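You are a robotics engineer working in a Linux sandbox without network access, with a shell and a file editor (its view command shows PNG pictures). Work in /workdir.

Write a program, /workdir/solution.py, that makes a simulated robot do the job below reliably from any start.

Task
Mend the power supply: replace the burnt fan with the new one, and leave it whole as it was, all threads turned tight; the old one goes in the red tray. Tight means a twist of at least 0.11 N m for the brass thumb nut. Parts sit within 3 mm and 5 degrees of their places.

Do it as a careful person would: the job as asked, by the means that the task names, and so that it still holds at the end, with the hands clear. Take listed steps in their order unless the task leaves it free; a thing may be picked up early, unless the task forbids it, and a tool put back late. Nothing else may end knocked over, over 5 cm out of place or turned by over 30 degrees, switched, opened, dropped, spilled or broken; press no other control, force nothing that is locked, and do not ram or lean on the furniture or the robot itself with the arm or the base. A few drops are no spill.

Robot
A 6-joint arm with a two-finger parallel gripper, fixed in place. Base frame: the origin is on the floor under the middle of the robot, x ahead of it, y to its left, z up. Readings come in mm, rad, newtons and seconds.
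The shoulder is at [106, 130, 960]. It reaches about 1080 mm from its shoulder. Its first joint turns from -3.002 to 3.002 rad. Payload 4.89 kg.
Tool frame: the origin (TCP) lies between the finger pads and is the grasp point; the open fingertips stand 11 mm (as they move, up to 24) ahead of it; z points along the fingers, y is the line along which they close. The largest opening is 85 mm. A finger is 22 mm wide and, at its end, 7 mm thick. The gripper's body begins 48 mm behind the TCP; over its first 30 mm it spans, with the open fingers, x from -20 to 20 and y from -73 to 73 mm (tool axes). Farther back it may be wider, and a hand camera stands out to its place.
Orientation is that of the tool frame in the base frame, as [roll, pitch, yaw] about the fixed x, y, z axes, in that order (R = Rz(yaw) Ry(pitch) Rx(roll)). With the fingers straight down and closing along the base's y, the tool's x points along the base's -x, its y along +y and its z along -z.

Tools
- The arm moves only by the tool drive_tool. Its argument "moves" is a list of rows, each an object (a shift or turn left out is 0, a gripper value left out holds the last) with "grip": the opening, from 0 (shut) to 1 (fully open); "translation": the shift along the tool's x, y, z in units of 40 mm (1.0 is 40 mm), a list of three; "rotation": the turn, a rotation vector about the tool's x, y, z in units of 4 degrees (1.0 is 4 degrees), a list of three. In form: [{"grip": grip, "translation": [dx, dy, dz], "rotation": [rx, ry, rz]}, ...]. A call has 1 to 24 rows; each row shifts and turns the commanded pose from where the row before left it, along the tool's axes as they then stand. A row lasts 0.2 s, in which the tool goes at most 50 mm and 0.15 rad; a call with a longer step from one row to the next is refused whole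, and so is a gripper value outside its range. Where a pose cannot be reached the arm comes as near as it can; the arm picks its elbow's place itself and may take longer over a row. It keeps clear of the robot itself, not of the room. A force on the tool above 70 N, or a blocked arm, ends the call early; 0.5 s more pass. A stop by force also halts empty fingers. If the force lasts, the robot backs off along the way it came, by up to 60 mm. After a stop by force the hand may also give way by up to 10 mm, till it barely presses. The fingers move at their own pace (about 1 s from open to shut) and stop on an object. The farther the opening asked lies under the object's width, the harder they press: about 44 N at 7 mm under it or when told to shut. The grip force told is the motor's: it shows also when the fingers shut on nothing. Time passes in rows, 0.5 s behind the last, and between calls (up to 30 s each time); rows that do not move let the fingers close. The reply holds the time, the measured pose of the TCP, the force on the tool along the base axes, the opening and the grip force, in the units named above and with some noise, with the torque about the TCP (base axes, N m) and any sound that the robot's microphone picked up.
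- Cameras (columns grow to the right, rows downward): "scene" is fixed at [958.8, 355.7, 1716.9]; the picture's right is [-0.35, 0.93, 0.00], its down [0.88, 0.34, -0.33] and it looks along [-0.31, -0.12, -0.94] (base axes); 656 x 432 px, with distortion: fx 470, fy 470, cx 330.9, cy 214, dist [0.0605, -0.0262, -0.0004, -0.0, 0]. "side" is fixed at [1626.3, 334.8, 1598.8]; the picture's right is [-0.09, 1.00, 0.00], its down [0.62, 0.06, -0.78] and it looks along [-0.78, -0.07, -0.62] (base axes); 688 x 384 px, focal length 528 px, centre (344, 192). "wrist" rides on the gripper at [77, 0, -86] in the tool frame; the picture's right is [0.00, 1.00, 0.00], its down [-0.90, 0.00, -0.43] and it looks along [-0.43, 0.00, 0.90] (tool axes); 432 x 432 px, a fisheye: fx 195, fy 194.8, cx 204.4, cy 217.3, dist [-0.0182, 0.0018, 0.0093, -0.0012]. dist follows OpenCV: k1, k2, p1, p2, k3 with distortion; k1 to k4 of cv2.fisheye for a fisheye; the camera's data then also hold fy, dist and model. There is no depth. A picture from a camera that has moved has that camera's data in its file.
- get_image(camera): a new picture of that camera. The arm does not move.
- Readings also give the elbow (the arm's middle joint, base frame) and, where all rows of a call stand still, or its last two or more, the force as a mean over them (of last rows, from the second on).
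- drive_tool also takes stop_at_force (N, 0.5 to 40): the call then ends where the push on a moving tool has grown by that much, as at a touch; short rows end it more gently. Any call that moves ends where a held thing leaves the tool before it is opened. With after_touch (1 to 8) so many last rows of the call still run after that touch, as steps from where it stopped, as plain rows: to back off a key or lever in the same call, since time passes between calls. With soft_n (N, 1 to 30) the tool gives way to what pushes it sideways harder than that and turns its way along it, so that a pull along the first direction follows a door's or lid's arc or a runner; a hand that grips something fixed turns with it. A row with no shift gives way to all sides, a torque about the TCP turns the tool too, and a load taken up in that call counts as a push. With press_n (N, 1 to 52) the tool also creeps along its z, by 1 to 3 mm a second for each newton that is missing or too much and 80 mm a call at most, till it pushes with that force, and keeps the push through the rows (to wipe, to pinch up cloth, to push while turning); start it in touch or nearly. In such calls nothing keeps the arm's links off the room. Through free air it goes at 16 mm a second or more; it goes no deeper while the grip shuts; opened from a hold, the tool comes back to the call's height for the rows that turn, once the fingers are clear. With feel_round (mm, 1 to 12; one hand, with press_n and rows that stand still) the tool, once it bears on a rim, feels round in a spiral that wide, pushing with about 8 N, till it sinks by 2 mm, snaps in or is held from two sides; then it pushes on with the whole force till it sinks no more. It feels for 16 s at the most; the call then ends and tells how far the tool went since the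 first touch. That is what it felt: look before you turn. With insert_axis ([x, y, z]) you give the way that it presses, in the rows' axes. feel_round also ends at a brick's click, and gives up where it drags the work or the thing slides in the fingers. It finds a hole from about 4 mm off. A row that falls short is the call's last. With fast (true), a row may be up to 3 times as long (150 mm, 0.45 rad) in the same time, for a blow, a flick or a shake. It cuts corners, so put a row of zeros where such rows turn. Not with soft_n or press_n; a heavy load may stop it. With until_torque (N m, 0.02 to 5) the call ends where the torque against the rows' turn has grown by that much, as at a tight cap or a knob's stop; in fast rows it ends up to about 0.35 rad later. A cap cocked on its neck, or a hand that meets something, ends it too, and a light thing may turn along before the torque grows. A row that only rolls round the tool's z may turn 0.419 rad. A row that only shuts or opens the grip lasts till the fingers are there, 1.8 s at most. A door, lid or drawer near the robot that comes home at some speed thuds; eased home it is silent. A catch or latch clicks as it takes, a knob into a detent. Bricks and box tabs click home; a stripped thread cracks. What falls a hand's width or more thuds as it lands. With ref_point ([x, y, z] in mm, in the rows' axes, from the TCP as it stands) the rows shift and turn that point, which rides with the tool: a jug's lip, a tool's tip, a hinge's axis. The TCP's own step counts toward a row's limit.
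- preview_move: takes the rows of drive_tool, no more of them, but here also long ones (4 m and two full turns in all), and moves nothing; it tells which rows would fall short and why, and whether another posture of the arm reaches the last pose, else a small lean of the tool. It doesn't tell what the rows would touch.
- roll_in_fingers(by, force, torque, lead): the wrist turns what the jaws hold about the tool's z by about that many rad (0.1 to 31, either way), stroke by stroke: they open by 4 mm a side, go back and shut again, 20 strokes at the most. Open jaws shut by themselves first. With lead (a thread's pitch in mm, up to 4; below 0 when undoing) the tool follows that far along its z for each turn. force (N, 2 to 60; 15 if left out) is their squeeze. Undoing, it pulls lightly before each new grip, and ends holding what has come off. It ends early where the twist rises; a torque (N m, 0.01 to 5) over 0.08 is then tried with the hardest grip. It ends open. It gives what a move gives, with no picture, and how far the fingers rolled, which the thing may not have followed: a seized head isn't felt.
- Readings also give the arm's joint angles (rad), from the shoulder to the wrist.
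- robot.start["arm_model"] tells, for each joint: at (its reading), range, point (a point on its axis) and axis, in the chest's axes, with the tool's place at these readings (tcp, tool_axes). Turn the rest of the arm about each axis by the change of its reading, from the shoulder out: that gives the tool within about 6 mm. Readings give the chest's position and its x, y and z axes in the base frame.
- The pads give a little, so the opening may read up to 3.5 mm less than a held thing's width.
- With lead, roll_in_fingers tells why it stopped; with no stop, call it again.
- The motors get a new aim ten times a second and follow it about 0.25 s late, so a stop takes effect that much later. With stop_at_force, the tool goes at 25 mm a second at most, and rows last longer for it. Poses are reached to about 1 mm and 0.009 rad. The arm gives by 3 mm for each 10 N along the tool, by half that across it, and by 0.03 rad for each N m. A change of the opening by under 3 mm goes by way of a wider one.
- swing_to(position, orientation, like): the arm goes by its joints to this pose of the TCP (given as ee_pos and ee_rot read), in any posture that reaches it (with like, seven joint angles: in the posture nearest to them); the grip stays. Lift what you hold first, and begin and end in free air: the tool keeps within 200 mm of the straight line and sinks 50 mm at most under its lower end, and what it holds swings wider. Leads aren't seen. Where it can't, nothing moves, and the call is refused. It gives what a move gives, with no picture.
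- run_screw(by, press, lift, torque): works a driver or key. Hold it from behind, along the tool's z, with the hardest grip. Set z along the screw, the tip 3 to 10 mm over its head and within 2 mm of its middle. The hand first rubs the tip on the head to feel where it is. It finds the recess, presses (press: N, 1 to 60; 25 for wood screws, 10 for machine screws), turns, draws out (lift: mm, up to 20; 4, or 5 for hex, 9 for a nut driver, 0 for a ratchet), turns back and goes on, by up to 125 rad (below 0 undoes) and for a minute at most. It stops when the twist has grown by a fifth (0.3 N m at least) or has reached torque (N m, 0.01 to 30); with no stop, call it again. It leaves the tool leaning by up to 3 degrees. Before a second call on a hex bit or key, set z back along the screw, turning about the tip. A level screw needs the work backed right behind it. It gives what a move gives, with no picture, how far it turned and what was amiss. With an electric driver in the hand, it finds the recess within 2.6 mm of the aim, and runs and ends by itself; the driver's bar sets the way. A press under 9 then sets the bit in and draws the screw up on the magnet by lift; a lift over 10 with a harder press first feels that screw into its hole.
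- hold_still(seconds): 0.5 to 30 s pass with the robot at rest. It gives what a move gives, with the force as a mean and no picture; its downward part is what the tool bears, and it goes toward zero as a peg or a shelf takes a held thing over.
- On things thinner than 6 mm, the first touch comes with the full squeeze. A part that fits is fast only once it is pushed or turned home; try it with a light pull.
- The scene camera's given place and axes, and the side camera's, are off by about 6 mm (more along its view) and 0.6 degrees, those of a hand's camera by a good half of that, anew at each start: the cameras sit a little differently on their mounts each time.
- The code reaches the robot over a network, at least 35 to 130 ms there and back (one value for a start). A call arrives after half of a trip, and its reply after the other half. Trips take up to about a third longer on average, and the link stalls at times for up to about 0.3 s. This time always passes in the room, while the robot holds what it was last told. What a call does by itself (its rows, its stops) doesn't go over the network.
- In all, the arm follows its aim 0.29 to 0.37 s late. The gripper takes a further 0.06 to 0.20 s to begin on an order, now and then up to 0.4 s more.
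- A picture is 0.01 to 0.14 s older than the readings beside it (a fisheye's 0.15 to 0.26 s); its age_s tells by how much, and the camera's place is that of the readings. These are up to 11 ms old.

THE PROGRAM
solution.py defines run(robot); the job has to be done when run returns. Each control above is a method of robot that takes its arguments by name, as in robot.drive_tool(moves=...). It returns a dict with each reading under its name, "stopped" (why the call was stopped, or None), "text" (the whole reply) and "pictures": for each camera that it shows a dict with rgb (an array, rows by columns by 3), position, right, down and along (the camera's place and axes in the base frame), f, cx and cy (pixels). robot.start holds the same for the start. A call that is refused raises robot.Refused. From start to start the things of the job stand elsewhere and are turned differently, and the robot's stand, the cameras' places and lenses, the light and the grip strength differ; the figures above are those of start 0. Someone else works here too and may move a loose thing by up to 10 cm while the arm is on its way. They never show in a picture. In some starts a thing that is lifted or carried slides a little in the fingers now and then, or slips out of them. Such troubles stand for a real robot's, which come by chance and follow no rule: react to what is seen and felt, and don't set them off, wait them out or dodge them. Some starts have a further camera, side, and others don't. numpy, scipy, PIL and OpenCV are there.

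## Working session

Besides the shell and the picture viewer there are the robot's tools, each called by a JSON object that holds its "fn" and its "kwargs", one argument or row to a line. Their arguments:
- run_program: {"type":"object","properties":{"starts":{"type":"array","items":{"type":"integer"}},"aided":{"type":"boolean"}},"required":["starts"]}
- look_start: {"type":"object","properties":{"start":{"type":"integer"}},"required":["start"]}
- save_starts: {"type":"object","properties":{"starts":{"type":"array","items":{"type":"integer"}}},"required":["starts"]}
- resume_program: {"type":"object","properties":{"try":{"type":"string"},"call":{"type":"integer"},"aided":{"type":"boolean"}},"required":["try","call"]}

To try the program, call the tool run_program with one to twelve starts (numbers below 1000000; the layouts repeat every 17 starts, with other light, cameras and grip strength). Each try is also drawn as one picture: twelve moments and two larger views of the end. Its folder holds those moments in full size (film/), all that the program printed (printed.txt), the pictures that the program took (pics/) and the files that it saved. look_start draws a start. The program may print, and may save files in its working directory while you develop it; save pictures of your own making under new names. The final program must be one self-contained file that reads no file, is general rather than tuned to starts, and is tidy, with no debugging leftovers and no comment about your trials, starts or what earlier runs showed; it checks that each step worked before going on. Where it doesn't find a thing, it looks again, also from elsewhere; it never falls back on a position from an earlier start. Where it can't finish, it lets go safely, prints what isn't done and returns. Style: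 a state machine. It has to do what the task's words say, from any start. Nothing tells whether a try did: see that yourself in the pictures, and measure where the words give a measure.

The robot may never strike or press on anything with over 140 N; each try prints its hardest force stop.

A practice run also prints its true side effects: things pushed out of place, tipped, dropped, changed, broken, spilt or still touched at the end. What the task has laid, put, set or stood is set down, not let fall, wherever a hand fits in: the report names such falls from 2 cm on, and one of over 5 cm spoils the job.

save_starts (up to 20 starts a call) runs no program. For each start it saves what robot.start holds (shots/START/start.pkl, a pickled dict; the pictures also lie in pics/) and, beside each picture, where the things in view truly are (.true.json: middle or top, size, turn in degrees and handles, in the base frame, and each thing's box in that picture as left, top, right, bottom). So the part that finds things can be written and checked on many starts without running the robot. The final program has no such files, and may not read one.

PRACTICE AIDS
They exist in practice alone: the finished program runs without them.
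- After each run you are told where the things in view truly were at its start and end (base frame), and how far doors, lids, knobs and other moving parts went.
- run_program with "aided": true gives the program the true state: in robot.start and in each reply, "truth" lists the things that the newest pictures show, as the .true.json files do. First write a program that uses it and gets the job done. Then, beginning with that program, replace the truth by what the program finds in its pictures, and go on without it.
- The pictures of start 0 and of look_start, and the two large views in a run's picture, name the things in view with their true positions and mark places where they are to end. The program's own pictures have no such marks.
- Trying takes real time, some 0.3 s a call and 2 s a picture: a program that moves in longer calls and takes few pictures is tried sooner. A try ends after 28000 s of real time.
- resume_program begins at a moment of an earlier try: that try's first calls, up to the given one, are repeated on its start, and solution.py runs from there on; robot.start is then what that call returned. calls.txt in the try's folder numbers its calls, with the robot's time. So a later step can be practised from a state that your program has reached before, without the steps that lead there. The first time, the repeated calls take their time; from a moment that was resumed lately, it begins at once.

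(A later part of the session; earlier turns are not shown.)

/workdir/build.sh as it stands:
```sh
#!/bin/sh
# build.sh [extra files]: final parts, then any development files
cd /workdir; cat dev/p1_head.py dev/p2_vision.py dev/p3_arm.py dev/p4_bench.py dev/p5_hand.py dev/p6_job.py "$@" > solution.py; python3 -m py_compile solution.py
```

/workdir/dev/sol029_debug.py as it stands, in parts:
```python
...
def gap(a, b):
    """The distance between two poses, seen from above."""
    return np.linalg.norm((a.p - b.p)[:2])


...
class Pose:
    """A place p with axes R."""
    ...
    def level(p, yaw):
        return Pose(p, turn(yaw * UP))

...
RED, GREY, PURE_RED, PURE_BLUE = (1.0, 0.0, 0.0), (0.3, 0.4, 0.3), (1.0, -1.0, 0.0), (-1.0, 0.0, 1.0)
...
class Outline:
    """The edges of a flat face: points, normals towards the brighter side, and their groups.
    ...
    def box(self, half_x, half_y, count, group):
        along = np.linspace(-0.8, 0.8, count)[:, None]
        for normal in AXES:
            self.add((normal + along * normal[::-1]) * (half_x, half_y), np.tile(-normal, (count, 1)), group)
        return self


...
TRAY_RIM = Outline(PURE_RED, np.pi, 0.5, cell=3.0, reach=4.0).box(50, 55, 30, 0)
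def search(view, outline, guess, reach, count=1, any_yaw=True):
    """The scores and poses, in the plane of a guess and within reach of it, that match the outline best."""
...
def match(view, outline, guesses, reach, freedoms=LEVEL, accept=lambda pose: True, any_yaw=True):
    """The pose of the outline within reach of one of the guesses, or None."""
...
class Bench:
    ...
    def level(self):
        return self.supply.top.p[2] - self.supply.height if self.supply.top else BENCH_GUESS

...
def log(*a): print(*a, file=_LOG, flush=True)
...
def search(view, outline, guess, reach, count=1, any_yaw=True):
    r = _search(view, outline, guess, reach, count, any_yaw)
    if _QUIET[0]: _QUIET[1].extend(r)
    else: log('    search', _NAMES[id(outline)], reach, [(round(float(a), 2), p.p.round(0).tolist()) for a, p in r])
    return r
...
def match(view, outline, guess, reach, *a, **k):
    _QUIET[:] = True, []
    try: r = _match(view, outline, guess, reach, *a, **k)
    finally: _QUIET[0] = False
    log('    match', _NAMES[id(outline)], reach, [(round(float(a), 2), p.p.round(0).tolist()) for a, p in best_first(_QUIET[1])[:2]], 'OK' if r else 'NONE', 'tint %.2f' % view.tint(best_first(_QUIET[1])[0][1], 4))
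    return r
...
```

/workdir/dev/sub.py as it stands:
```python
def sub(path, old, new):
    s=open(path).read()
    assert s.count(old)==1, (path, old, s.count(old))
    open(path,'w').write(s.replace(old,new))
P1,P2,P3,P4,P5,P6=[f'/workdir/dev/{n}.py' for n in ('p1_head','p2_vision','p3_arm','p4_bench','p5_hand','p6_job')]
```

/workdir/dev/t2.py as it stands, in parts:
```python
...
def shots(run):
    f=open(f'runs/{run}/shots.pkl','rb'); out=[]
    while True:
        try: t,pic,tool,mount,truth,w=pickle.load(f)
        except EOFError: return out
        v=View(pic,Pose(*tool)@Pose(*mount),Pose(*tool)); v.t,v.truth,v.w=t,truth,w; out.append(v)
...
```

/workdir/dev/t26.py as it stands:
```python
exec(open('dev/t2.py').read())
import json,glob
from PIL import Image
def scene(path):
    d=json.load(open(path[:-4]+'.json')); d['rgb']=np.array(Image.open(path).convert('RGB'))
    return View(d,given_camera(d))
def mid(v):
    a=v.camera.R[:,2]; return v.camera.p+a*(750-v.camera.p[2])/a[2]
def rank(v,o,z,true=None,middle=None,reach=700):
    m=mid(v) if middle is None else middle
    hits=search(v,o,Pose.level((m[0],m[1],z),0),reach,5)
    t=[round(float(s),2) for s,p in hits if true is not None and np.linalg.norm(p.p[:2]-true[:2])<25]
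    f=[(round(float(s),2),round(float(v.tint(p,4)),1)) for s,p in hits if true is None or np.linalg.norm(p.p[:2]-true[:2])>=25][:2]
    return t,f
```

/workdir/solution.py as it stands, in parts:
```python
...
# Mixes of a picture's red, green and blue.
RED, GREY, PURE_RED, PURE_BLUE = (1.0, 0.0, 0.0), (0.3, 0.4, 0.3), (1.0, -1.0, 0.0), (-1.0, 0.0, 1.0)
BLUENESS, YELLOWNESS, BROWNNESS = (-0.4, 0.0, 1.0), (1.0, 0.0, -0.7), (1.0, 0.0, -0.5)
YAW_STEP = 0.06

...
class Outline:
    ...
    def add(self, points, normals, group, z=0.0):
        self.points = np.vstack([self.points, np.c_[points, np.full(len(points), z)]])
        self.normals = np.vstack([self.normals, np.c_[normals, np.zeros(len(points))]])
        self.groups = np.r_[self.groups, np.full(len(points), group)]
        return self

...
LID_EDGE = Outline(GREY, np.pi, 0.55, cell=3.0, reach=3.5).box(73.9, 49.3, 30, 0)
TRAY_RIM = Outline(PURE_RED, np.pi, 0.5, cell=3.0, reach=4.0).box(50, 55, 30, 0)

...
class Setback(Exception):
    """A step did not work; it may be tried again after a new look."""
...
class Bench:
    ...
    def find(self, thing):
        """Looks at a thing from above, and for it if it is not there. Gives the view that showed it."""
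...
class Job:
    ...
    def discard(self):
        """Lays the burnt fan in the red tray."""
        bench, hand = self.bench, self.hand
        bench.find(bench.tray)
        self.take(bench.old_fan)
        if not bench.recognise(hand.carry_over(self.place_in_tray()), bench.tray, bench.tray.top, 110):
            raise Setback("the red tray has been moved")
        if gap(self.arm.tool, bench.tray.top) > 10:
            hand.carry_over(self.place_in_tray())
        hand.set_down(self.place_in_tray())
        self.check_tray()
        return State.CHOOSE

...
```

View /workdir/v/a.png

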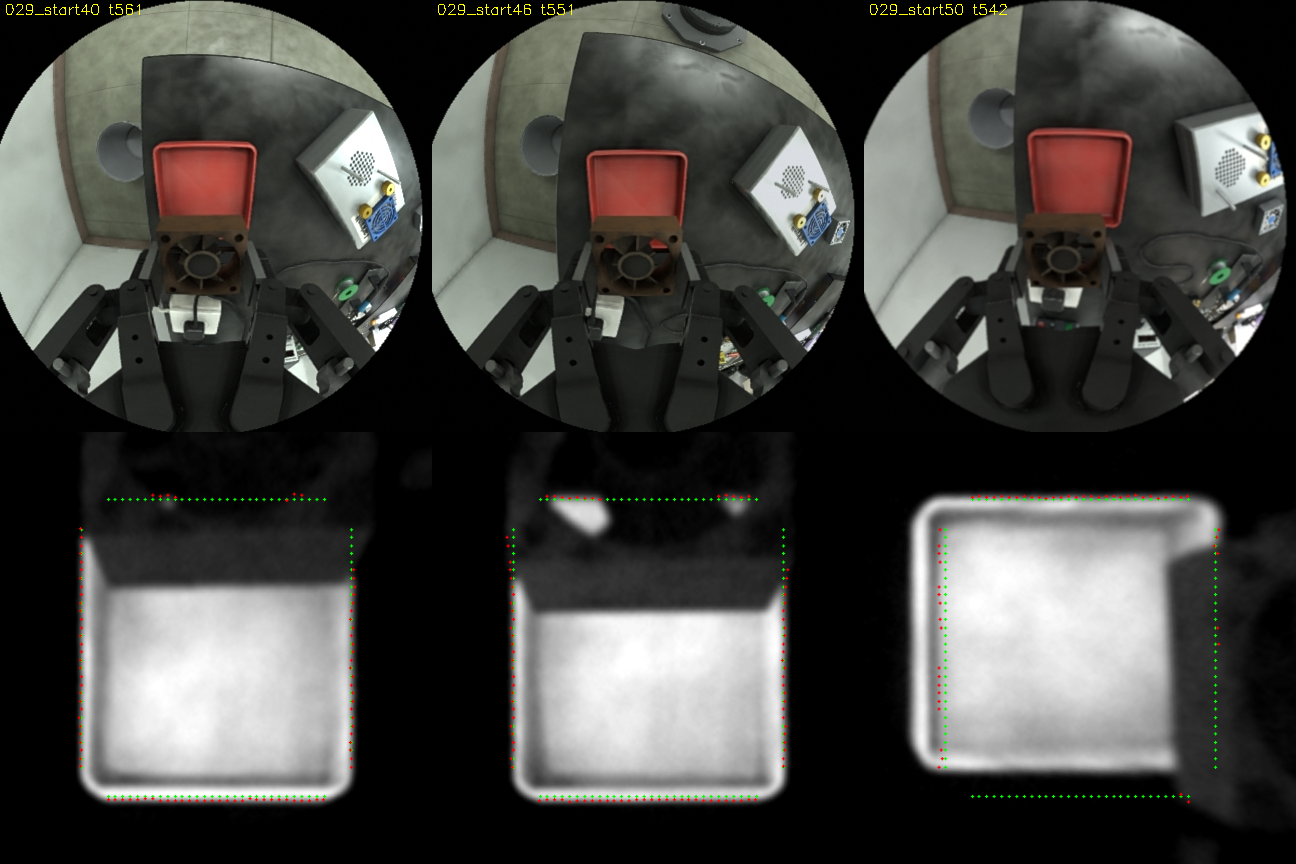

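```bash
cd /workdir && for s in 40 43 45 49 50 51; do echo == $s; grep -E "(fit|match) TRAY_RIM" runs/029_start$s/log.txt | cut -c5-120; done; grep -h "fit TRAY_RIM" runs/018_*/log.txt | awk '{for(i=1;i<=NF;i++) if($i=="share") printf "%s ", $(i+1)}'
```

```text
== 40
fit TRAY_RIM [0, 1, 5] [ 938.12 -278.15  772.18] -86.7 tilt 0.0 share 0.99 tool [ -1.76  -7.1  106.31]
match TRAY_RIM 30 [(0.93, [938.0, -277.0, 772.0]), (-1.0, [900.0, -243.0, 772.0])] OK tint 0.36
fit TRAY_RIM [0, 1, 5] [ 931.47 -274.02  772.18] -176.9 tilt 0.0 share 0.53 tool [ 15.44   6.9  105.48]
match TRAY_RIM 110 [(0.82, [932.0, -278.0, 772.0]), (0.39, [1049.0, -275.0, 772.0])] OK tint 0.37
fit TRAY_RIM [0, 1, 5] [ 938.08 -278.4   772.18] 93.2 tilt 0.0 share 0.98 tool [ -0.97  -1.7  107.46]
match TRAY_RIM 30 [(0.92, [938.0, -277.0, 772.0]), (-1.0, [960.0, -242.0, 772.0])] OK tint 0.78
fit TRAY_RIM [0, 1, 5] [ 938.36 -278.28  772.18] 93.2 tilt 0.0 share 0.99 tool [  9.76  -0.43 106.18]
match TRAY_RIM 30 [(0.92, [938.0, -278.0, 772.0]), (-1.0, [970.0, -307.0, 772.0])] OK tint 0.77
== 43
fit TRAY_RIM [0, 1, 5] [722.64 440.75 771.95] -54.7 tilt 0.0 share 1.0 tool [ 61.56  -9.09 107.99]
match TRAY_RIM 30 [(0.94, [721.0, 439.0, 772.0]), (-1.0, [665.0, 452.0, 772.0])] OK tint 0.39
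fit TRAY_RIM [0, 1, 5] [728.   439.88 771.95] -144.8 tilt 0.0 share 0.46 tool [ -2.63  -4.3  105.55]
match TRAY_RIM 110 [(0.74, [728.0, 444.0, 772.0]), (0.36, [785.0, 488.0, 772.0])] OK tint 0.35
fit TRAY_RIM [0, 1, 5] [723.37 440.21 771.95] 125.1 tilt 0.0 share 1.0 tool [ 77.64   1.43 108.99]
match TRAY_RIM 30 [(0.94, [724.0, 441.0, 772.0]), (-1.0, [735.0, 482.0, 772.0])] OK tint 0.76
fit TRAY_RIM [0, 1, 5] [723.25 440.24 771.95] 125.0 tilt 0.0 share 1.0 tool [ 73.2   -0.97 108.8 ]
match TRAY_RIM 30 [(0.94, [723.0, 440.0, 772.0]), (-1.0, [765.0, 433.0, 772.0])] OK tint 0.75
== 45
fit TRAY_RIM [0, 1, 5] [693.63 385.07 770.68] -55.0 tilt 0.0 share 1.0 tool [ 81.45  12.04 105.69]
match TRAY_RIM 30 [(0.94, [693.0, 387.0, 771.0]), (-1.0, [660.0, 382.0, 771.0])] OK tint 0.43
fit TRAY_RIM [0, 1, 5] [694.18 390.4  770.68] -145.3 tilt 0.0 share 0.51 tool [ -3.26   5.29 106.48]
match TRAY_RIM 110 [(0.73, [699.0, 389.0, 771.0]), (0.36, [760.0, 432.0, 771.0])] OK tint 0.36
fit TRAY_RIM [0, 1, 5] [692.57 386.86 770.68] 125.1 tilt 0.0 share 1.0 tool [ 80.91  -1.53 107.01]
match TRAY_RIM 30 [(0.93, [693.0, 386.0, 771.0]), (-1.0, [702.0, 432.0, 771.0])] OK tint 0.76
fit TRAY_RIM [0, 1, 5] [692.7  386.84 770.68] 125.0 tilt 0.0 share 1.0 tool [ 80.57  -1.62 107.16]
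match TRAY_RIM 30 [(0.94, [693.0, 387.0, 771.0]), (-1.0, [734.0, 380.0, 771.0])] OK tint 0.78
== 49
fit TRAY_RIM [0, 1, 5] [721.41 487.15 772.13] -41.0 tilt 0.0 share 1.0 tool [ 63.85  -0.58 106.57]
match TRAY_RIM 30 [(0.94, [720.0, 486.0, 772.0]), (-1.0, [666.0, 479.0, 772.0])] OK tint 0.43
fit TRAY_RIM [0, 1, 5] [715.39 479.02 772.13] -124.5 tilt 0.0 share 0.23 tool [ 10.25  -1.4  106.23]
match TRAY_RIM 110 [(0.72, [714.0, 478.0, 772.0]), (0.35, [775.0, 548.0, 772.0])] NONE tint 0.37
fit TRAY_RIM [0, 1, 5] [721.31 487.85 772.13] -41.1 tilt 0.0 share 1.0 tool [ 77.27   1.7  106.27]
match TRAY_RIM 30 [(0.94, [721.0, 487.0, 772.0]), (-1.0, [679.0, 484.0, 772.0])] OK tint 0.44
fit TRAY_RIM [0, 1, 5] [713.67 484.57 772.13] -130.9 tilt 0.0 share 0.5 tool [  7.88   1.9  106.28]
match TRAY_RIM 110 [(0.72, [713.0, 479.0, 772.0]), (0.36, [775.0, 549.0, 772.0])] OK tint 0.37
fit TRAY_RIM [0, 1, 5] [721.41 487.44 772.13] 138.9 tilt 0.0 share 1.0 tool [ 69.88  -1.64 105.86]
match TRAY_RIM 30 [(0.94, [720.0, 487.0, 772.0]), (-1.0, [711.0, 527.0, 772.0])] OK tint 0.81
fit TRAY_RIM [0, 1, 5] [721.37 487.13 772.13] 138.9 tilt 0.0 share 1.0 tool [ 77.94   0.2  107.01]
match TRAY_RIM 30 [(0.93, [721.0, 487.0, 772.0]), (-1.0, [764.0, 490.0, 772.0])] OK tint 0.78
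== 50
fit TRAY_RIM [0, 1, 5] [898.71 437.56 772.76] 51.8 tilt 0.0 share 0.69 tool [56.64  5.95 94.59]
match TRAY_RIM 30 [(0.86, [896.0, 441.0, 773.0]), (-1.0, [931.0, 403.0, 773.0])] OK tint 0.37
fit TRAY_RIM [0, 1, 5] [883.49 433.66 772.76] 51.8 tilt 0.0 share 0.48 tool [ 31.36  17.58 101.1 ]
match TRAY_RIM 110 [(0.81, [885.0, 429.0, 773.0]), (0.28, [939.0, 479.0, 773.0])] OK tint 0.36
fit TRAY_RIM [0, 1, 5] [891.18 436.76 772.76] -38.4 tilt 0.0 share 0.9 tool [  4.63  -1.53 106.28]
match TRAY_RIM 30 [(0.92, [890.0, 437.0, 773.0]), (-1.0, [889.0, 392.0, 773.0])] OK tint 0.79
fit TRAY_RIM [0, 1, 5] [890.99 436.49 772.76] -38.1 tilt 0.0 share 0.77 tool [ 15.45   1.46 107.33]
match TRAY_RIM 30 [(0.91, [891.0, 437.0, 773.0]), (-1.0, [849.0, 432.0, 773.0])] OK tint 0.76
== 51
fit TRAY_RIM [0, 1, 5] [881.07 384.98 771.95] -49.9 tilt 0.0 share 1.0 tool [ 27.34   5.14 105.75]
match TRAY_RIM 30 [(0.93, [879.0, 384.0, 772.0]), (-1.0, [855.0, 391.0, 772.0])] OK tint 0.34
fit TRAY_RIM [0, 1, 5] [880.42 384.9  771.95] -49.9 tilt 0.0 share 0.74 tool [  3.57   2.15 106.78]
match TRAY_RIM 110 [(0.73, [881.0, 385.0, 772.0]), (0.32, [959.0, 451.0, 772.0])] OK tint 0.33
fit TRAY_RIM [0, 1, 5] [880.73 385.02 771.95] -49.8 tilt 0.0 share 0.98 tool [  5.26   0.4  105.92]
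match TRAY_RIM 30 [(0.93, [880.0, 385.0, 772.0]), (-1.0, [838.0, 389.0, 772.0])] OK tint 0.78
fit TRAY_RIM [0, 1, 5] [880.43 384.64 771.95] -49.9 tilt 0.0 share 0.96 tool [  5.82  -0.02 107.09]
match TRAY_RIM 30 [(0.9, [881.0, 385.0, 772.0]), (-1.0, [838.0, 389.0, 772.0])] OK tint 0.76
0.99 0.5 0.98 0.99 0.99 0.78 1.0 0.92 1.0 0.67 1.0 1.0 0.97 0.67 0.99 0.91 0.86 0.53 0.96 0.88 1.0 0.69 1.0 0.83 1.0 0.79 1.0 1.0 1.0 0.68 1.0 0.93 1.0 0.79 1.0 1.0 1.0 0.68 1.0 0.97 0.73 0.99 0.98 1.0 0.72 1.0 1.0 
```

```bash
cd /workdir && cat > dev/t29.py <<'E'
exec(open('dev/t26.py').read())
import re,os
def cases(run):
    L=open(f'runs/{run}/log.txt').read().split('\n'); S=shots(run); shot=None; out=[]
    for l in L:
        m=re.search(r'# shot (\d+)',l)
        if m: shot=int(m[1])
        m=re.search(r'fit TRAY_RIM \[0, 1, 5\] \[\s*([-\d.]+)\s+([-\d.]+)\s+([\d.]+)\s*\] ([-\d.]+)',l)
        if m: last=Pose.level([float(m[i]) for i in (1,2,3)],np.radians(float(m[4])))
        if 'match TRAY_RIM' in l: out.append((S[shot],'110' in l[:25]))
    return out,last
runs=sorted(os.path.basename(p) for p in glob.glob('runs/029_*')+glob.glob('runs/018_*'))
C=[(r,*cases(r)) for r in runs]
for k in (1,0.3,0.15,0.08):
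    o=Outline(np.array(PURE_RED)*k,np.pi,0.4,cell=3.0,reach=4.0).box(50,55,30,0)
    res={True:[],False:[]}
    for r,vs,true in C:
        for v,held in vs:
            for d in ((1,0,0),(11,-13,0)):
                g=Pose.level(true.p+d,true.yaw+0.1*d[0])
                sc=search(v,o,g,110 if held else 30)[0][0]; p=match(v,o,[g],110 if held else 30)
                res[held].append((sc,gap(p,true) if p else 99))
    for h in (False,True):
        a=np.array(res[h]); print(k,'held' if h else 'free',len(a),'score min %.2f'%a[:,0].min(),'n>3mm',(a[:,1]>3).sum(),'worst',np.sort(a[:,1])[-6:])
    T,F=[],[]
    for f in sorted(glob.glob('shots/*/pics/*scene.png')):
        tr=json.load(open(f[:-4]+'.true.json')); tr=tr if isinstance(tr,list) else tr.get('things',tr)
        t=[x for x in tr if x['name']=='red tray'][0]; c=np.array(t.get('centre',t.get('top')))
        a,b=rank(scene(f),o,772,c); T.append(a[0] if a else 0); F.append(b[0][0])
    print('   scene',len(T),min(T),max(F))
E
python3 dev/t29.py
```

```text
1 free 144 score min 0.84 n>3mm 0 worst [1.02 1.03 1.99 2.03 2.08 2.09]
1 held 50 score min 0.67 n>3mm 11 worst [ 8.    8.08  8.12  8.14  8.15 16.  ]
   scene 17 0 0.9
0.3 free 144 score min 0.70 n>3mm 0 worst [0.98 1.02 1.99 2.03 2.08 2.09]
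0.3 held 50 score min 0.56 n>3mm 1 worst [2.06 2.34 2.36 2.79 2.81 8.01]
   scene 17 0 0.74
0.15 free 144 score min 0.57 n>3mm 0 worst [1.18 1.18 1.99 2.03 2.1  2.1 ]
0.15 held 50 score min 0.45 n>3mm 0 worst [2.1  2.11 2.39 2.39 2.78 2.79]
   scene 17 0 0.59
0.08 free 144 score min 0.42 n>3mm 2 worst [ 2.    2.    2.13  2.15 99.   99.  ]
0.08 held 50 score min 0.34 n>3mm 30 worst [99. 99. 99. 99. 99. 99.]
   scene 17 0 0.44
```

```bash
cd /workdir && f=$(ls shots/0/pics/*scene.true.json); python3 - <<E
import json
t=json.load(open('$f')); t=t if isinstance(t,list) else t.get('things',t)
print([x for x in t if 'tray' in x['name']])
E
sed -i "s/for k in (1,0.3,0.15,0.08)/for k in (1,0.25,0.2)/; s/t=\[x for x in tr if x\['name'\]=='red tray'\]\[0\]; c=np.array(t.get('centre',t.get('top')))/t=[x for x in tr if x['name']=='red tray' and x.get('centre',x.get('top'))[2]>700 and np.hypot(*x.get('centre',x.get('top'))[:2])<1100 and abs(x['size'][0]-100)<11][0]; c=np.array(t.get('centre',t.get('top')))/; s/print('   scene',len(T),min(T),max(F))/print('   scene',T,F)/" dev/t29.py; python3 dev/t29.py
```

```text
[{'name': 'red tray', 'top': [881.0, 386.0, 754.0], 'size': [88.0, 98.0], 'yaw': -50.0}]
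1 free 144 score min 0.84 n>3mm 0 worst [1.02 1.03 1.99 2.03 2.08 2.09]
1 held 50 score min 0.67 n>3mm 11 worst [ 8.    8.08  8.12  8.14  8.15 16.  ]Traceback (most recent call last):
  File "/workdir/dev/t29.py", line 28, in <module>
    t=[x for x in tr if x['name']=='red tray' and x.get('centre',x.get('top'))[2]>700 and np.hypot(*x.get('centre',x.get('top'))[:2])<1100 and abs(x['size'][0]-100)<11][0]; c=np.array(t.get('centre',t.get('top')))
      ~~~~~~~~~~~~~~~~~~~~~~~~~~~~~~~~~~~~~~~~~~~~~~~~~~~~~~~~~~~~~~~~~~~~~~~~~~~~~~~~~~~~~~~~~~~~~~~~~~~~~~~~~~~~~~~~~~~~~~~~~~~~~~~~~~~~~~~~~~~~~~~~~~~~~~~~~~~~~~~~~~^^^
IndexError: list index out of range
```

```bash
cd /workdir && sed -i "s/ and abs(x\['size'\]\[0\]-100)<11//; s/a,b=rank(scene(f),o,772,c); T.append(a\[0\] if a else 0); F.append(b\[0\]\[0\])/v=scene(f); h=search(v,o,Pose.level((*mid(v)[:2],772),0),700,2); T.append((round(float(h[0][0]),2),int(np.linalg.norm(h[0][1].p[:2]-c[:2])))); F.append(round(float(h[1][0]),2))/" dev/t29.py; python3 dev/t29.py
```

```text
1 free 144 score min 0.84 n>3mm 0 worst [1.02 1.03 1.99 2.03 2.08 2.09]
1 held 50 score min 0.67 n>3mm 11 worst [ 8.    8.08  8.12  8.14  8.15 16.  ]
   scene [(0.9, 10), (0.91, 3), (0.91, 19), (0.91, 11), (0.9, 5), (0.9, 27), (0.92, 11), (0.91, 16), (0.89, 6), (0.89, 5), (0.87, 8), (0.91, 12), (0.91, 8), (0.91, 11), (0.91, 12), (0.89, 11), (0.89, 24)] [0.36, 0.36, 0.33, 0.37, 0.35, 0.3, 0.37, 0.38, 0.35, 0.25, 0.36, 0.22, 0.22, 0.35, 0.32, 0.52, 0.32]
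0.25 free 144 score min 0.67 n>3mm 0 worst [0.99 1.02 1.99 2.03 2.09 2.09]
0.25 held 50 score min 0.54 n>3mm 1 worst [2.09 2.33 2.35 2.8  2.82 8.03]
   scene [(0.71, 10), (0.72, 3), (0.73, 19), (0.72, 11), (0.7, 5), (0.71, 27), (0.75, 11), (0.72, 16), (0.69, 6), (0.68, 5), (0.64, 8), (0.73, 12), (0.72, 8), (0.72, 11), (0.72, 12), (0.69, 14), (0.69, 24)] [0.18, 0.21, 0.2, 0.22, 0.21, 0.18, 0.19, 0.26, 0.24, 0.17, 0.17, 0.12, 0.14, 0.21, 0.19, 0.37, 0.19]
0.2 free 144 score min 0.63 n>3mm 0 worst [0.98 1.06 1.99 2.03 2.09 2.09]
0.2 held 50 score min 0.50 n>3mm 0 worst [2.06 2.1  2.35 2.36 2.81 2.83]
   scene [(0.67, 10), (0.68, 3), (0.69, 19), (0.68, 11), (0.65, 5), (0.66, 27), (0.7, 11), (0.67, 16), (0.64, 6), (0.63, 5), (0.59, 8), (0.68, 12), (0.68, 8), (0.67, 11), (0.67, 12), (0.64, 14), (0.64, 24)] [0.16, 0.18, 0.18, 0.2, 0.19, 0.16, 0.18, 0.24, 0.22, 0.15, 0.15, 0.11, 0.13, 0.18, 0.18, 0.34, 0.16]
```

```bash
cd /workdir && python3 - <<'E'
exec(open('dev/sub.py').read())
sub(P2,"""RED, GREY, PURE_RED, PURE_BLUE = (1.0, 0.0, 0.0), (0.3, 0.4, 0.3), (1.0, -1.0, 0.0), (-1.0, 0.0, 1.0)
BLUENESS, YELLOWNESS, BROWNNESS = (-0.4, 0.0, 1.0), (1.0, 0.0, -0.7), (1.0, 0.0, -0.5)
""","""RED, GREY, PURE_BLUE = (1.0, 0.0, 0.0), (0.3, 0.4, 0.3), (-1.0, 0.0, 1.0)
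BLUENESS, YELLOWNESS, BROWNNESS = (-0.4, 0.0, 1.0), (1.0, 0.0, -0.7), (1.0, 0.0, -0.5)
PURE_RED = (0.25, -0.25, 0.0)   # faint, so that the shading inside the tray counts for less than its rim
""")
sub(P2,"TRAY_RIM = Outline(PURE_RED, np.pi, 0.5,","TRAY_RIM = Outline(PURE_RED, np.pi, 0.38,")
sub(P6,"""            raise Setback("the red tray has been moved")
""","""            bench.find(bench.tray)
""")
E
./build.sh; python3 -m pyflakes solution.py 2>&1 | head; awk 'length>120' solution.py | wc -l; awk '{print length}' solution.py | sort -n | tail -3
```

```text
python3.13: No module named pyflakes
0
119
120
120
```

```bash
cd /workdir && python3 - <<'E'
import ast,re,collections
src=open('solution.py').read(); t=ast.parse(src)
defs=set()
for n in ast.walk(t):
    if isinstance(n,(ast.FunctionDef,ast.ClassDef)): defs.add(n.name)
    if isinstance(n,ast.Name) and isinstance(n.ctx,ast.Store): defs.add(n.id)
    if isinstance(n,ast.Attribute) and isinstance(n.ctx,ast.Store): defs.add(n.attr)
    if isinstance(n,ast.alias): defs.add(n.asname or n.name)
    if isinstance(n,ast.arg): defs.add(n.arg)
use=collections.Counter()
for n in ast.walk(t):
    if isinstance(n,ast.Name) and isinstance(n.ctx,ast.Load): use[n.id]+=1
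    if isinstance(n,ast.Attribute) and isinstance(n.ctx,ast.Load): use[n.attr]+=1
print(sorted(d for d in defs if not use[d]))
E
grep -nE "open\(|pickle|truth|print\(" solution.py; wc -l solution.py; mkdir -p dev/old31 && cp dev/p[1-6]_*.py dev/old31/
```

```text
['_', '__matmul__', 'choose', 'discard', 'give_up', 'inspect', 'park', 'recover', 'regrip', 'survey', 'tighten', 'unscrew']
1077:        print(f"{state.name}: {setback}")
1285:        print("Done; the nuts bore " + " and ".join(f"{twist:.2f}" for twist in self.twists.values()) + " N m.")
1319:        print("Not done: " + "; ".join(missing or ["the last check"]) + ".")
1331 solution.py
```

{"fn": "run_program", "kwargs": {
  "starts": [52,53,54,55,56,57,58,59,60,61,62,63]
}}

```text
start 52: the program ran to its end; ended at 1210 s after 375 calls; force stops 0; side effects: none; picture: runs/031_start52/film.png
truly, at the start (base frame, mm): power supply module middle [717.0, 519.0, 791.0], turned -48.0 degrees; new fan middle [497.0, 603.0, 760.0], turned -44.0 degrees; blue fan guard middle [745.0, 488.0, 822.0], turned -48.0 degrees; brass thumb nut middle [717.0, 490.0, 832.0], turned -48.0 degrees; brass thumb nut middle [773.0, 487.0, 832.0], turned -48.0 degrees; burnt fan middle [745.0, 488.0, 808.0], turned -48.0 degrees; red tray top [855.0, 419.0, 754.0], turned -29.0 degrees
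truly, at the end (base frame, mm): power supply module middle [717.0, 517.0, 791.0], turned -48.0 degrees; new fan middle [745.0, 486.0, 808.0], turned -138.0 degrees; blue fan guard middle [745.0, 486.0, 822.0], turned -48.0 degrees; brass thumb nut middle [716.0, 488.0, 832.0], turned 95.0 degrees; brass thumb nut middle [773.0, 484.0, 832.0], turned 97.0 degrees; burnt fan middle [851.0, 409.0, 764.0], turned 61.0 degrees; red tray top [855.0, 419.0, 754.0], turned -29.0 degrees; red tray middle [855.0, 419.0, 761.0], turned -29.0 degrees; soldering station plug middle [997.0, 523.0, 792.0], turned -45.0 degrees; iron cord middle [822.0, 650.0, 755.0]; soldering station cord middle [969.0, 599.0, 765.0]; solder reel middle [752.0, 713.0, 761.0], turned 45.0 degrees; soldering iron middle [723.0, 787.0, 789.0], turned 45.0 degrees; station power switch middle [979.0, 747.0, 809.0], turned to -12.0 degrees (shut -12.0, open 12.0); brass wool tip cleaner middle [826.0, 786.0, 763.0], turned -45.0 degrees; temperature dial middle [953.0, 768.0, 774.0], turned to -125.0 degrees (shut -125.0, open 125.0)
truly, parts that move: station power switch turns from -12 (shut) to 12 (open) degrees: -12 at the start, -12 to -12 on the way, -12 at the end; top grey drawer unit drawer slides from 0 (shut) to 455 (open) mm: 0 at the start, 0 to 0 on the way, 0 at the end; temperature dial turns from -125 (shut) to 125 (open) degrees: -125 at the start, -125 to -125 on the way, -125 at the end
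Done; the nuts bore 0.17 and 0.18 N m.

start 53: the program ran to its end; ended at 1177 s after 371 calls; force stops 0; side effects: none; picture: runs/031_start53/film.png
truly, at the start (base frame, mm): power supply module middle [659.0, 522.0, 791.0], turned -44.0 degrees; new fan middle [566.0, 644.0, 760.0], turned -134.0 degrees; blue fan guard middle [689.0, 493.0, 822.0], turned -44.0 degrees; brass thumb nut middle [661.0, 492.0, 832.0], turned -44.0 degrees; brass thumb nut middle [717.0, 493.0, 832.0], turned -44.0 degrees; burnt fan middle [689.0, 493.0, 808.0], turned -44.0 degrees; red tray top [722.0, 349.0, 754.0], turned -41.0 degrees; red tray middle [722.0, 349.0, 761.0], turned -41.0 degrees
truly, at the end (base frame, mm): power supply module middle [660.0, 522.0, 791.0], turned -45.0 degrees; new fan middle [690.0, 492.0, 808.0], turned 135.0 degrees; blue fan guard middle [691.0, 493.0, 822.0], turned -45.0 degrees; brass thumb nut middle [661.0, 492.0, 832.0], turned 100.0 degrees; brass thumb nut middle [718.0, 492.0, 832.0], turned 94.0 degrees; burnt fan middle [721.0, 348.0, 764.0], turned 49.0 degrees; red tray top [722.0, 349.0, 754.0], turned -41.0 degrees; red tray middle [722.0, 349.0, 761.0], turned -41.0 degrees; soldering station plug middle [926.0, 523.0, 792.0], turned -45.0 degrees; iron cord middle [751.0, 650.0, 755.0]; soldering station cord middle [898.0, 599.0, 765.0]; solder reel middle [681.0, 713.0, 761.0], turned 45.0 degrees; station power switch middle [908.0, 747.0, 809.0], turned to -12.0 degrees (shut -12.0, open 12.0); soldering iron middle [652.0, 787.0, 789.0], turned 45.0 degrees; brass wool tip cleaner middle [755.0, 786.0, 763.0], turned -45.0 degrees; temperature dial middle [882.0, 768.0, 774.0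], turned to -125.0 degrees (shut -125.0, open 125.0)
truly, parts that move: station power switch turns from -12 (shut) to 12 (open) degrees: -12 at the start, -12 to -12 on the way, -12 at the end; temperature dial turns from -125 (shut) to 125 (open) degrees: -125 at the start, -125 to -125 on the way, -125 at the end
Done; the nuts bore 0.18 and 0.17 N m.

start 54: the program ran to its end; ended at 1182 s after 389 calls; force stops 0; side effects: none; picture: runs/031_start54/film.png
truly, at the start (base frame, mm): power supply module middle [591.0, 567.0, 791.0], turned -31.0 degrees; new fan middle [404.0, 730.0, 760.0], turned 124.0 degrees; blue fan guard middle [628.0, 545.0, 822.0], turned -31.0 degrees; brass thumb nut middle [600.0, 538.0, 832.0], turned -31.0 degrees; brass thumb nut middle [655.0, 552.0, 832.0], turned -31.0 degrees; burnt fan middle [628.0, 545.0, 808.0], turned -31.0 degrees; red tray top [702.0, 398.0, 754.0], turned -30.0 degrees
truly, at the end (base frame, mm): power supply module middle [592.0, 567.0, 791.0], turned -32.0 degrees; new fan middle [627.0, 545.0, 808.0], turned 58.0 degrees; blue fan guard middle [628.0, 546.0, 822.0], turned -31.0 degrees; brass thumb nut middle [600.0, 538.0, 832.0], turned 112.0 degrees; brass thumb nut middle [655.0, 551.0, 832.0], turned 108.0 degrees; burnt fan middle [701.0, 396.0, 764.0], turned 60.0 degrees; red tray top [702.0, 398.0, 754.0], turned -30.0 degrees; red tray middle [702.0, 398.0, 761.0], turned -30.0 degrees; iron cord middle [751.0, 720.0, 755.0]; soldering station plug middle [926.0, 594.0, 792.0], turned -45.0 degrees; soldering station cord middle [898.0, 669.0, 765.0]; solder reel middle [681.0, 783.0, 761.0], turned 45.0 degrees; soldering iron middle [652.0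, 857.0, 789.0], turned 45.0 degrees; brass wool tip cleaner middle [755.0, 857.0, 763.0], turned -45.0 degrees; iron stand middle [660.0, 865.0, 779.0], turned -45.0 degrees; station power switch middle [908.0, 817.0, 809.0], turned to -12.0 degrees (shut -12.0, open 12.0)
truly, parts that move: station power switch turns from -12 (shut) to 12 (open) degrees: -12 at the start, -12 to -12 on the way, -12 at the end; top grey drawer unit drawer slides from 0 (shut) to 455 (open) mm: 0 at the start, 0 to 0 on the way, 0 at the end; temperature dial turns from -125 (shut) to 125 (open) degrees: -125 at the start, -125 to -125 on the way, -125 at the end
Done; the nuts bore 0.18 and 0.17 N m.

start 55: the program ran to its end; ended at 1160 s after 398 calls; force stops 0; side effects: none; picture: runs/031_start55/film.png
truly, at the start (base frame, mm): power supply module middle [673.0, 532.0, 791.0], turned -28.0 degrees; new fan middle [496.0, 723.0, 760.0], turned 47.0 degrees; blue fan guard middle [711.0, 512.0, 822.0], turned -28.0 degrees; brass thumb nut middle [683.0, 504.0, 832.0], turned -28.0 degrees; brass thumb nut middle [738.0, 520.0, 832.0], turned -28.0 degrees; burnt fan middle [711.0, 512.0, 808.0], turned -28.0 degrees; red tray top [783.0, 399.0, 754.0], turned -45.0 degrees
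truly, at the end (base frame, mm): power supply module middle [674.0, 531.0, 791.0], turned -28.0 degrees; new fan middle [712.0, 512.0, 808.0], turned -28.0 degrees; blue fan guard middle [712.0, 512.0, 822.0], turned -28.0 degrees; brass thumb nut middle [684.0, 503.0, 832.0], turned 109.0 degrees; brass thumb nut middle [738.0, 520.0, 832.0], turned 112.0 degrees; burnt fan middle [783.0, 396.0, 764.0], turned 45.0 degrees; red tray top [783.0, 399.0, 754.0], turned -45.0 degrees; red tray middle [783.0, 399.0, 761.0], turned -45.0 degrees; soldering station plug middle [962.0, 559.0, 792.0], turned -45.0 degrees; iron cord middle [786.0, 685.0, 755.0]; soldering station cord middle [933.0, 634.0, 765.0]; solder reel middle [717.0, 748.0, 761.0], turned 45.0 degrees; station power switch middle [943.0, 782.0, 809.0], turned to -12.0 degrees (shut -12.0, open 12.0); soldering iron middle [688.0, 822.0, 789.0], turned 45.0 degrees; brass wool tip cleaner middle [791.0, 822.0, 763.0], turned -45.0 degrees; temperature dial middle [917.0, 803.0, 774.0], turned to -125.0 degrees (shut -125.0, open 125.0)
truly, parts that move: station power switch turns from -12 (shut) to 12 (open) degrees: -12 at the start, -12 to -12 on the way, -12 at the end; temperature dial turns from -125 (shut) to 125 (open) degrees: -125 at the start, -125 to -125 on the way, -125 at the end
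Done; the nuts bore 0.17 and 0.18 N m.

start 56: the program ran to its end; ended at 1199 s after 367 calls; force stops 0; side effects: none; picture: runs/031_start56/film.png
truly, at the start (base frame, mm): power supply module middle [577.0, 544.0, 791.0], turned -49.0 degrees; new fan middle [524.0, 698.0, 760.0], turned 86.0 degrees; blue fan guard middle [604.0, 512.0, 822.0], turned -49.0 degrees; brass thumb nut middle [576.0, 515.0, 832.0], turned -49.0 degrees; brass thumb nut middle [633.0, 510.0, 832.0], turned -49.0 degrees; burnt fan middle [604.0, 512.0, 808.0], turned -49.0 degrees; red tray top [784.0, 457.0, 754.0], turned -47.0 degrees
truly, at the end (base frame, mm): power supply module middle [576.0, 543.0, 791.0], turned -50.0 degrees; new fan middle [603.0, 510.0, 808.0], turned -49.0 degrees; blue fan guard middle [604.0, 510.0, 822.0], turned -49.0 degrees; brass thumb nut middle [575.0, 513.0, 832.0], turned 100.0 degrees; brass thumb nut middle [632.0, 509.0, 832.0], turned 97.0 degrees; burnt fan middle [783.0, 456.0, 764.0], turned 43.0 degrees; red tray top [784.0, 457.0, 754.0], turned -47.0 degrees; red tray middle [784.0, 457.0, 761.0], turned -47.0 degrees; soldering station plug middle [926.0, 594.0, 792.0], turned -45.0 degrees; iron cord middle [751.0, 721.0, 755.0]; soldering station cord middle [898.0, 670.0, 765.0]; solder reel middle [681.0, 784.0, 761.0], turned 45.0 degrees; soldering iron middle [652.0, 858.0, 789.0], turned 45.0 degrees
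truly, parts that move: top grey drawer unit drawer slides from 0 (shut) to 455 (open) mm: 0 at the start, 0 to 0 on the way, 0 at the end; station power switch turns from -12 (shut) to 12 (open) degrees: -12 at the start, -12 to -12 on the way, -12 at the end; temperature dial turns from -125 (shut) to 125 (open) degrees: -125 at the start, -125 to -125 on the way, -125 at the end
Done; the nuts bore 0.20 and 0.18 N m.

start 57: the program ran to its end; ended at 1191 s after 374 calls; force stops 0; side effects: none; picture: runs/031_start57/film.png
truly, at the start (base frame, mm): power supply module middle [908.0, -87.0, 791.0], turned -128.0 degrees; new fan middle [939.0, 168.0, 760.0], turned 42.0 degrees; blue fan guard middle [882.0, -120.0, 822.0], turned -128.0 degrees; brass thumb nut middle [878.0, -92.0, 832.0], turned -128.0 degrees; brass thumb nut middle [885.0, -148.0, 832.0], turned -128.0 degrees; burnt fan middle [882.0, -120.0, 808.0], turned -128.0 degrees; red tray top [939.0, -278.0, 754.0], turned -87.0 degrees
truly, at the end (base frame, mm): power supply module middle [905.0, -87.0, 791.0], turned -129.0 degrees; new fan middle [878.0, -119.0, 808.0], turned -129.0 degrees; blue fan guard middle [878.0, -120.0, 822.0], turned -129.0 degrees; brass thumb nut middle [875.0, -91.0, 832.0], turned 18.0 degrees; brass thumb nut middle [881.0, -148.0, 832.0], turned 18.0 degrees; burnt fan middle [937.0, -278.0, 764.0], turned 3.0 degrees; red tray top [939.0, -278.0, 754.0], turned -87.0 degrees; red tray middle [939.0, -278.0, 761.0], turned -87.0 degrees; iron cord middle [1140.0, -72.0, 755.0]; soldering station plug middle [1175.0, -285.0, 792.0], turned -90.0 degrees; solder reel middle [1136.0, 22.0, 761.0], turned 0.0 degrees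; soldering station cord middle [1208.0, -212.0, 765.0]; soldering iron middle [1168.0, 95.0, 789.0], turned 0.0 degrees
truly, parts that move: station power switch turns from -12 (shut) to 12 (open) degrees: -12 at the start, -12 to -12 on the way, -12 at the end; top grey drawer unit drawer slides from 0 (shut) to 455 (open) mm: 0 at the start, 0 to 0 on the way, 0 at the end; temperature dial turns from -125 (shut) to 125 (open) degrees: -125 at the start, -125 to -125 on the way, -125 at the end
Done; the nuts bore 0.17 and 0.18 N m.

start 58: the program ran to its end; ended at 1213 s after 384 calls; force stops 0; side effects: none; picture: runs/031_start58/film.png
truly, at the start (base frame, mm): power supply module middle [592.0, 570.0, 791.0], turned -55.0 degrees; new fan middle [527.0, 734.0, 760.0], turned -108.0 degrees; blue fan guard middle [617.0, 535.0, 822.0], turned -55.0 degrees; brass thumb nut middle [589.0, 540.0, 832.0], turned -55.0 degrees; brass thumb nut middle [644.0, 531.0, 832.0], turned -55.0 degrees; burnt fan middle [617.0, 535.0, 808.0], turned -55.0 degrees; red tray top [760.0, 459.0, 754.0], turned -29.0 degrees
truly, at the end (base frame, mm): power supply module middle [593.0, 568.0, 791.0], turned -55.0 degrees; new fan middle [617.0, 533.0, 808.0], turned -145.0 degrees; blue fan guard middle [617.0, 533.0, 822.0], turned -55.0 degrees; brass thumb nut middle [589.0, 538.0, 832.0], turned 86.0 degrees; brass thumb nut middle [645.0, 528.0, 832.0], turned 93.0 degrees; burnt fan middle [759.0, 458.0, 764.0], turned 61.0 degrees; red tray top [760.0, 459.0, 754.0], turned -30.0 degrees; red tray middle [760.0, 459.0, 761.0], turned -30.0 degrees; soldering station plug middle [926.0, 594.0, 792.0], turned -45.0 degrees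; iron cord middle [751.0, 720.0, 755.0]; solder reel middle [681.0, 783.0, 761.0], turned 45.0 degrees; soldering station cord middle [898.0, 669.0, 765.0]; soldering iron middle [652.0, 857.0, 789.0], turned 45.0 degrees; iron stand middle [660.0, 865.0, 779.0], turned -45.0 degrees; brass wool tip cleaner middle [755.0, 857.0, 763.0], turned -45.0 degrees; station power switch middle [908.0, 817.0, 809.0], turned to -12.0 degrees (shut -12.0, open 12.0)
truly, parts that move: station power switch turns from -12 (shut) to 12 (open) degrees: -12 at the start, -12 to -12 on the way, -12 at the end; top grey drawer unit drawer slides from 0 (shut) to 455 (open) mm: 0 at the start, 0 to 0 on the way, 0 at the end; temperature dial turns from -125 (shut) to 125 (open) degrees: -125 at the start, -125 to -125 on the way, -125 at the end
FIT: the fingers did not get the new fan
Done; the nuts bore 0.19 and 0.18 N m.

start 59: the program ran to its end; ended at 1229 s after 396 calls; force stops 0; side effects: none; picture: runs/031_start59/film.png
truly, at the start (base frame, mm): power supply module middle [706.0, 430.0, 791.0], turned -54.0 degrees; new fan middle [486.0, 627.0, 760.0], turned 84.0 degrees; blue fan guard middle [731.0, 396.0, 822.0], turned -54.0 degrees; brass thumb nut middle [703.0, 400.0, 832.0], turned -54.0 degrees; brass thumb nut middle [759.0, 392.0, 832.0], turned -54.0 degrees; burnt fan middle [731.0, 396.0, 808.0], turned -54.0 degrees; red tray top [847.0, 335.0, 754.0], turned -42.0 degrees
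truly, at the end (base frame, mm): power supply module middle [707.0, 430.0, 791.0], turned -54.0 degrees; new fan middle [731.0, 397.0, 808.0], turned -54.0 degrees; blue fan guard middle [731.0, 397.0, 822.0], turned -54.0 degrees; brass thumb nut middle [703.0, 401.0, 832.0], turned 89.0 degrees; brass thumb nut middle [759.0, 392.0, 832.0], turned 88.0 degrees; burnt fan middle [845.0, 332.0, 764.0], turned 49.0 degrees; red tray top [847.0, 335.0, 754.0], turned -42.0 degrees; red tray middle [847.0, 335.0, 761.0], turned -42.0 degrees; soldering station plug middle [1032.0, 488.0, 792.0], turned -45.0 degrees; iron cord middle [857.0, 614.0, 755.0]; soldering station cord middle [1004.0, 563.0, 765.0]; solder reel middle [787.0, 677.0, 761.0], turned 45.0 degrees; soldering iron middle [758.0, 751.0, 789.0], turned 45.0 degrees
truly, parts that move: top grey drawer unit drawer slides from 0 (shut) to 455 (open) mm: 0 at the start, 0 to 0 on the way, 0 at the end; station power switch turns from -12 (shut) to 12 (open) degrees: -12 at the start, -12 to -12 on the way, -12 at the end; temperature dial turns from -125 (shut) to 125 (open) degrees: -125 at the start, -125 to -125 on the way, -125 at the end
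Done; the nuts bore 0.19 and 0.18 N m.

start 60: the program ran to its end; ended at 1175 s after 388 calls; force stops 0; side effects: none; picture: runs/031_start60/film.png
truly, at the start (base frame, mm): power supply module middle [543.0, 513.0, 791.0], turned -31.0 degrees; new fan middle [452.0, 759.0, 760.0], turned -32.0 degrees; blue fan guard middle [579.0, 491.0, 822.0], turned -31.0 degrees; brass thumb nut middle [552.0, 484.0, 832.0], turned -31.0 degrees; brass thumb nut middle [607.0, 498.0, 832.0], turned -31.0 degrees; burnt fan middle [579.0, 491.0, 808.0], turned -31.0 degrees; red tray top [723.0, 441.0, 754.0], turned -55.0 degrees
truly, at the end (base frame, mm): power supply module middle [543.0, 513.0, 791.0], turned -31.0 degrees; new fan middle [579.0, 492.0, 808.0], turned -121.0 degrees; blue fan guard middle [579.0, 492.0, 822.0], turned -31.0 degrees; brass thumb nut middle [552.0, 485.0, 832.0], turned 109.0 degrees; brass thumb nut middle [606.0, 498.0, 832.0], turned 112.0 degrees; burnt fan middle [721.0, 440.0, 764.0], turned 36.0 degrees; red tray top [723.0, 441.0, 754.0], turned -55.0 degrees; red tray middle [723.0, 441.0, 761.0], turned -55.0 degrees; soldering station plug middle [891.0, 559.0, 792.0], turned -45.0 degrees; iron cord middle [715.0, 685.0, 755.0]; soldering station cord middle [863.0, 634.0, 765.0]; solder reel middle [646.0, 748.0, 761.0], turned 45.0 degrees; soldering iron middle [617.0, 822.0, 789.0], turned 45.0 degrees; iron stand middle [625.0, 830.0, 779.0], turned -45.0 degrees; brass wool tip cleaner middle [720.0, 822.0, 763.0], turned -45.0 degrees; station power switch middle [872.0, 782.0, 809.0], turned to -12.0 degrees (shut -12.0, open 12.0)
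truly, parts that move: station power switch turns from -12 (shut) to 12 (open) degrees: -12 at the start, -12 to -12 on the way, -12 at the end; temperature dial turns from -125 (shut) to 125 (open) degrees: -125 at the start, -125 to -125 on the way, -125 at the end
Done; the nuts bore 0.18 and 0.18 N m.

start 61: the program ran to its end; ended at 1157 s after 377 calls; force stops 0; side effects: none; picture: runs/031_start61/film.png
truly, at the start (base frame, mm): power supply module middle [689.0, 575.0, 791.0], turned -49.0 degrees; new fan middle [536.0, 686.0, 760.0], turned -27.0 degrees; blue fan guard middle [717.0, 544.0, 822.0], turned -49.0 degrees; brass thumb nut middle [688.0, 546.0, 832.0], turned -49.0 degrees; brass thumb nut middle [745.0, 542.0, 832.0], turned -49.0 degrees; burnt fan middle [717.0, 544.0, 808.0], turned -49.0 degrees; red tray top [788.0, 420.0, 754.0], turned -48.0 degrees
truly, at the end (base frame, mm): power supply module middle [689.0, 574.0, 791.0], turned -50.0 degrees; new fan middle [716.0, 542.0, 808.0], turned -140.0 degrees; blue fan guard middle [715.0, 542.0, 822.0], turned -51.0 degrees; brass thumb nut middle [687.0, 544.0, 832.0], turned 89.0 degrees; brass thumb nut middle [744.0, 539.0, 832.0], turned 96.0 degrees; burnt fan middle [786.0, 418.0, 764.0], turned 42.0 degrees; red tray top [788.0, 420.0, 754.0], turned -48.0 degrees; red tray middle [788.0, 420.0, 761.0], turned -48.0 degrees; soldering station plug middle [997.0, 594.0, 792.0], turned -45.0 degrees; iron cord middle [822.0, 720.0, 755.0]; soldering station cord middle [969.0, 669.0, 765.0]; solder reel middle [752.0, 783.0, 761.0], turned 45.0 degrees; soldering iron middle [723.0, 857.0, 789.0], turned 45.0 degrees; station power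 switch middle [979.0, 817.0, 809.0], turned to -12.0 degrees (shut -12.0, open 12.0); brass wool tip cleaner middle [826.0, 857.0, 763.0], turned -45.0 degrees; iron stand middle [731.0, 865.0, 779.0], turned -45.0 degrees
truly, parts that move: station power switch turns from -12 (shut) to 12 (open) degrees: -12 at the start, -12 to -12 on the way, -12 at the end; temperature dial turns from -125 (shut) to 125 (open) degrees: -125 at the start, -125 to -125 on the way, -125 at the end
Done; the nuts bore 0.18 and 0.17 N m.

start 62: the program ran to its end; ended at 1207 s after 380 calls; force stops 0; side effects: none; picture: runs/031_start62/film.png
truly, at the start (base frame, mm): power supply module middle [568.0, 531.0, 791.0], turned -22.0 degrees; new fan middle [422.0, 669.0, 760.0], turned -20.0 degrees; blue fan guard middle [607.0, 515.0, 822.0], turned -22.0 degrees; brass thumb nut middle [581.0, 504.0, 832.0], turned -22.0 degrees; brass thumb nut middle [633.0, 527.0, 832.0], turned -22.0 degrees; burnt fan middle [607.0, 515.0, 808.0], turned -22.0 degrees; red tray top [694.0, 385.0, 754.0], turned -55.0 degrees
truly, at the end (base frame, mm): power supply module middle [569.0, 531.0, 791.0], turned -23.0 degrees; new fan middle [607.0, 516.0, 808.0], turned -113.0 degrees; blue fan guard middle [608.0, 515.0, 822.0], turned -22.0 degrees; brass thumb nut middle [581.0, 504.0, 832.0], turned 118.0 degrees; brass thumb nut middle [633.0, 526.0, 832.0], turned 120.0 degrees; burnt fan middle [693.0, 382.0, 764.0], turned 35.0 degrees; red tray top [694.0, 385.0, 754.0], turned -55.0 degrees; red tray middle [694.0, 385.0, 761.0], turned -55.0 degrees; soldering station plug middle [891.0, 559.0, 792.0], turned -45.0 degrees; iron cord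 middle [716.0, 685.0, 755.0]; soldering station cord middle [863.0, 634.0, 765.0]; solder reel middle [646.0, 748.0, 761.0], turned 45.0 degrees; soldering iron middle [617.0, 822.0, 789.0], turned 45.0 degrees; station power switch middle [873.0, 782.0, 809.0], turned to -12.0 degrees (shut -12.0, open 12.0); brass wool tip cleaner middle [720.0, 822.0, 763.0], turned -45.0 degrees; iron stand middle [625.0, 830.0, 779.0], turned -45.0 degrees
truly, parts that move: station power switch turns from -12 (shut) to 12 (open) degrees: -12 at the start, -12 to -12 on the way, -12 at the end; temperature dial turns from -125 (shut) to 125 (open) degrees: -125 at the start, -125 to -125 on the way, -125 at the end
Done; the nuts bore 0.17 and 0.20 N m.

start 63: the program ran to its end; ended at 1229 s after 409 calls; force stops 0; side effects: none; picture: runs/031_start63/film.png
truly, at the start (base frame, mm): power supply module middle [549.0, 544.0, 791.0], turned -71.0 degrees; new fan middle [429.0, 701.0, 760.0], turned 58.0 degrees; blue fan guard middle [563.0, 504.0, 822.0], turned -71.0 degrees; brass thumb nut middle [538.0, 517.0, 832.0], turned -71.0 degrees; brass thumb nut middle [588.0, 492.0, 832.0], turned -71.0 degrees; burnt fan middle [563.0, 504.0, 808.0], turned -71.0 degrees; red tray top [728.0, 441.0, 754.0], turned -34.0 degrees
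truly, at the end (base frame, mm): power supply module middle [550.0, 543.0, 791.0], turned -71.0 degrees; new fan middle [564.0, 504.0, 808.0], turned -71.0 degrees; blue fan guard middle [564.0, 504.0, 822.0], turned -71.0 degrees; brass thumb nut middle [539.0, 516.0, 832.0], turned 72.0 degrees; brass thumb nut middle [589.0, 491.0, 832.0], turned 70.0 degrees; burnt fan middle [728.0, 439.0, 764.0], turned 56.0 degrees; red tray top [728.0, 441.0, 754.0], turned -34.0 degrees; red tray middle [728.0, 441.0, 761.0], turned -34.0 degrees; iron cord middle [716.0, 685.0, 755.0]; soldering station plug middle [891.0, 559.0, 792.0], turned -45.0 degrees; solder reel middle [646.0, 748.0, 761.0], turned 45.0 degrees; soldering station cord middle [863.0, 634.0, 765.0]; soldering iron middle [617.0, 822.0, 789.0], turned 45.0 degrees; iron stand middle [625.0, 830.0, 779.0], turned -45.0 degrees
truly, parts that move: station power switch turns from -12 (shut) to 12 (open) degrees: -12 at the start, -12 to -12 on the way, -12 at the end; top grey drawer unit drawer slides from 0 (shut) to 455 (open) mm: 0 at the start, 0 to 0 on the way, 0 at the end; temperature dial turns from -125 (shut) to 125 (open) degrees: -125 at the start, -125 to -125 on the way, -125 at the end
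Done; the nuts bore 0.19 and 0.18 N m.
```

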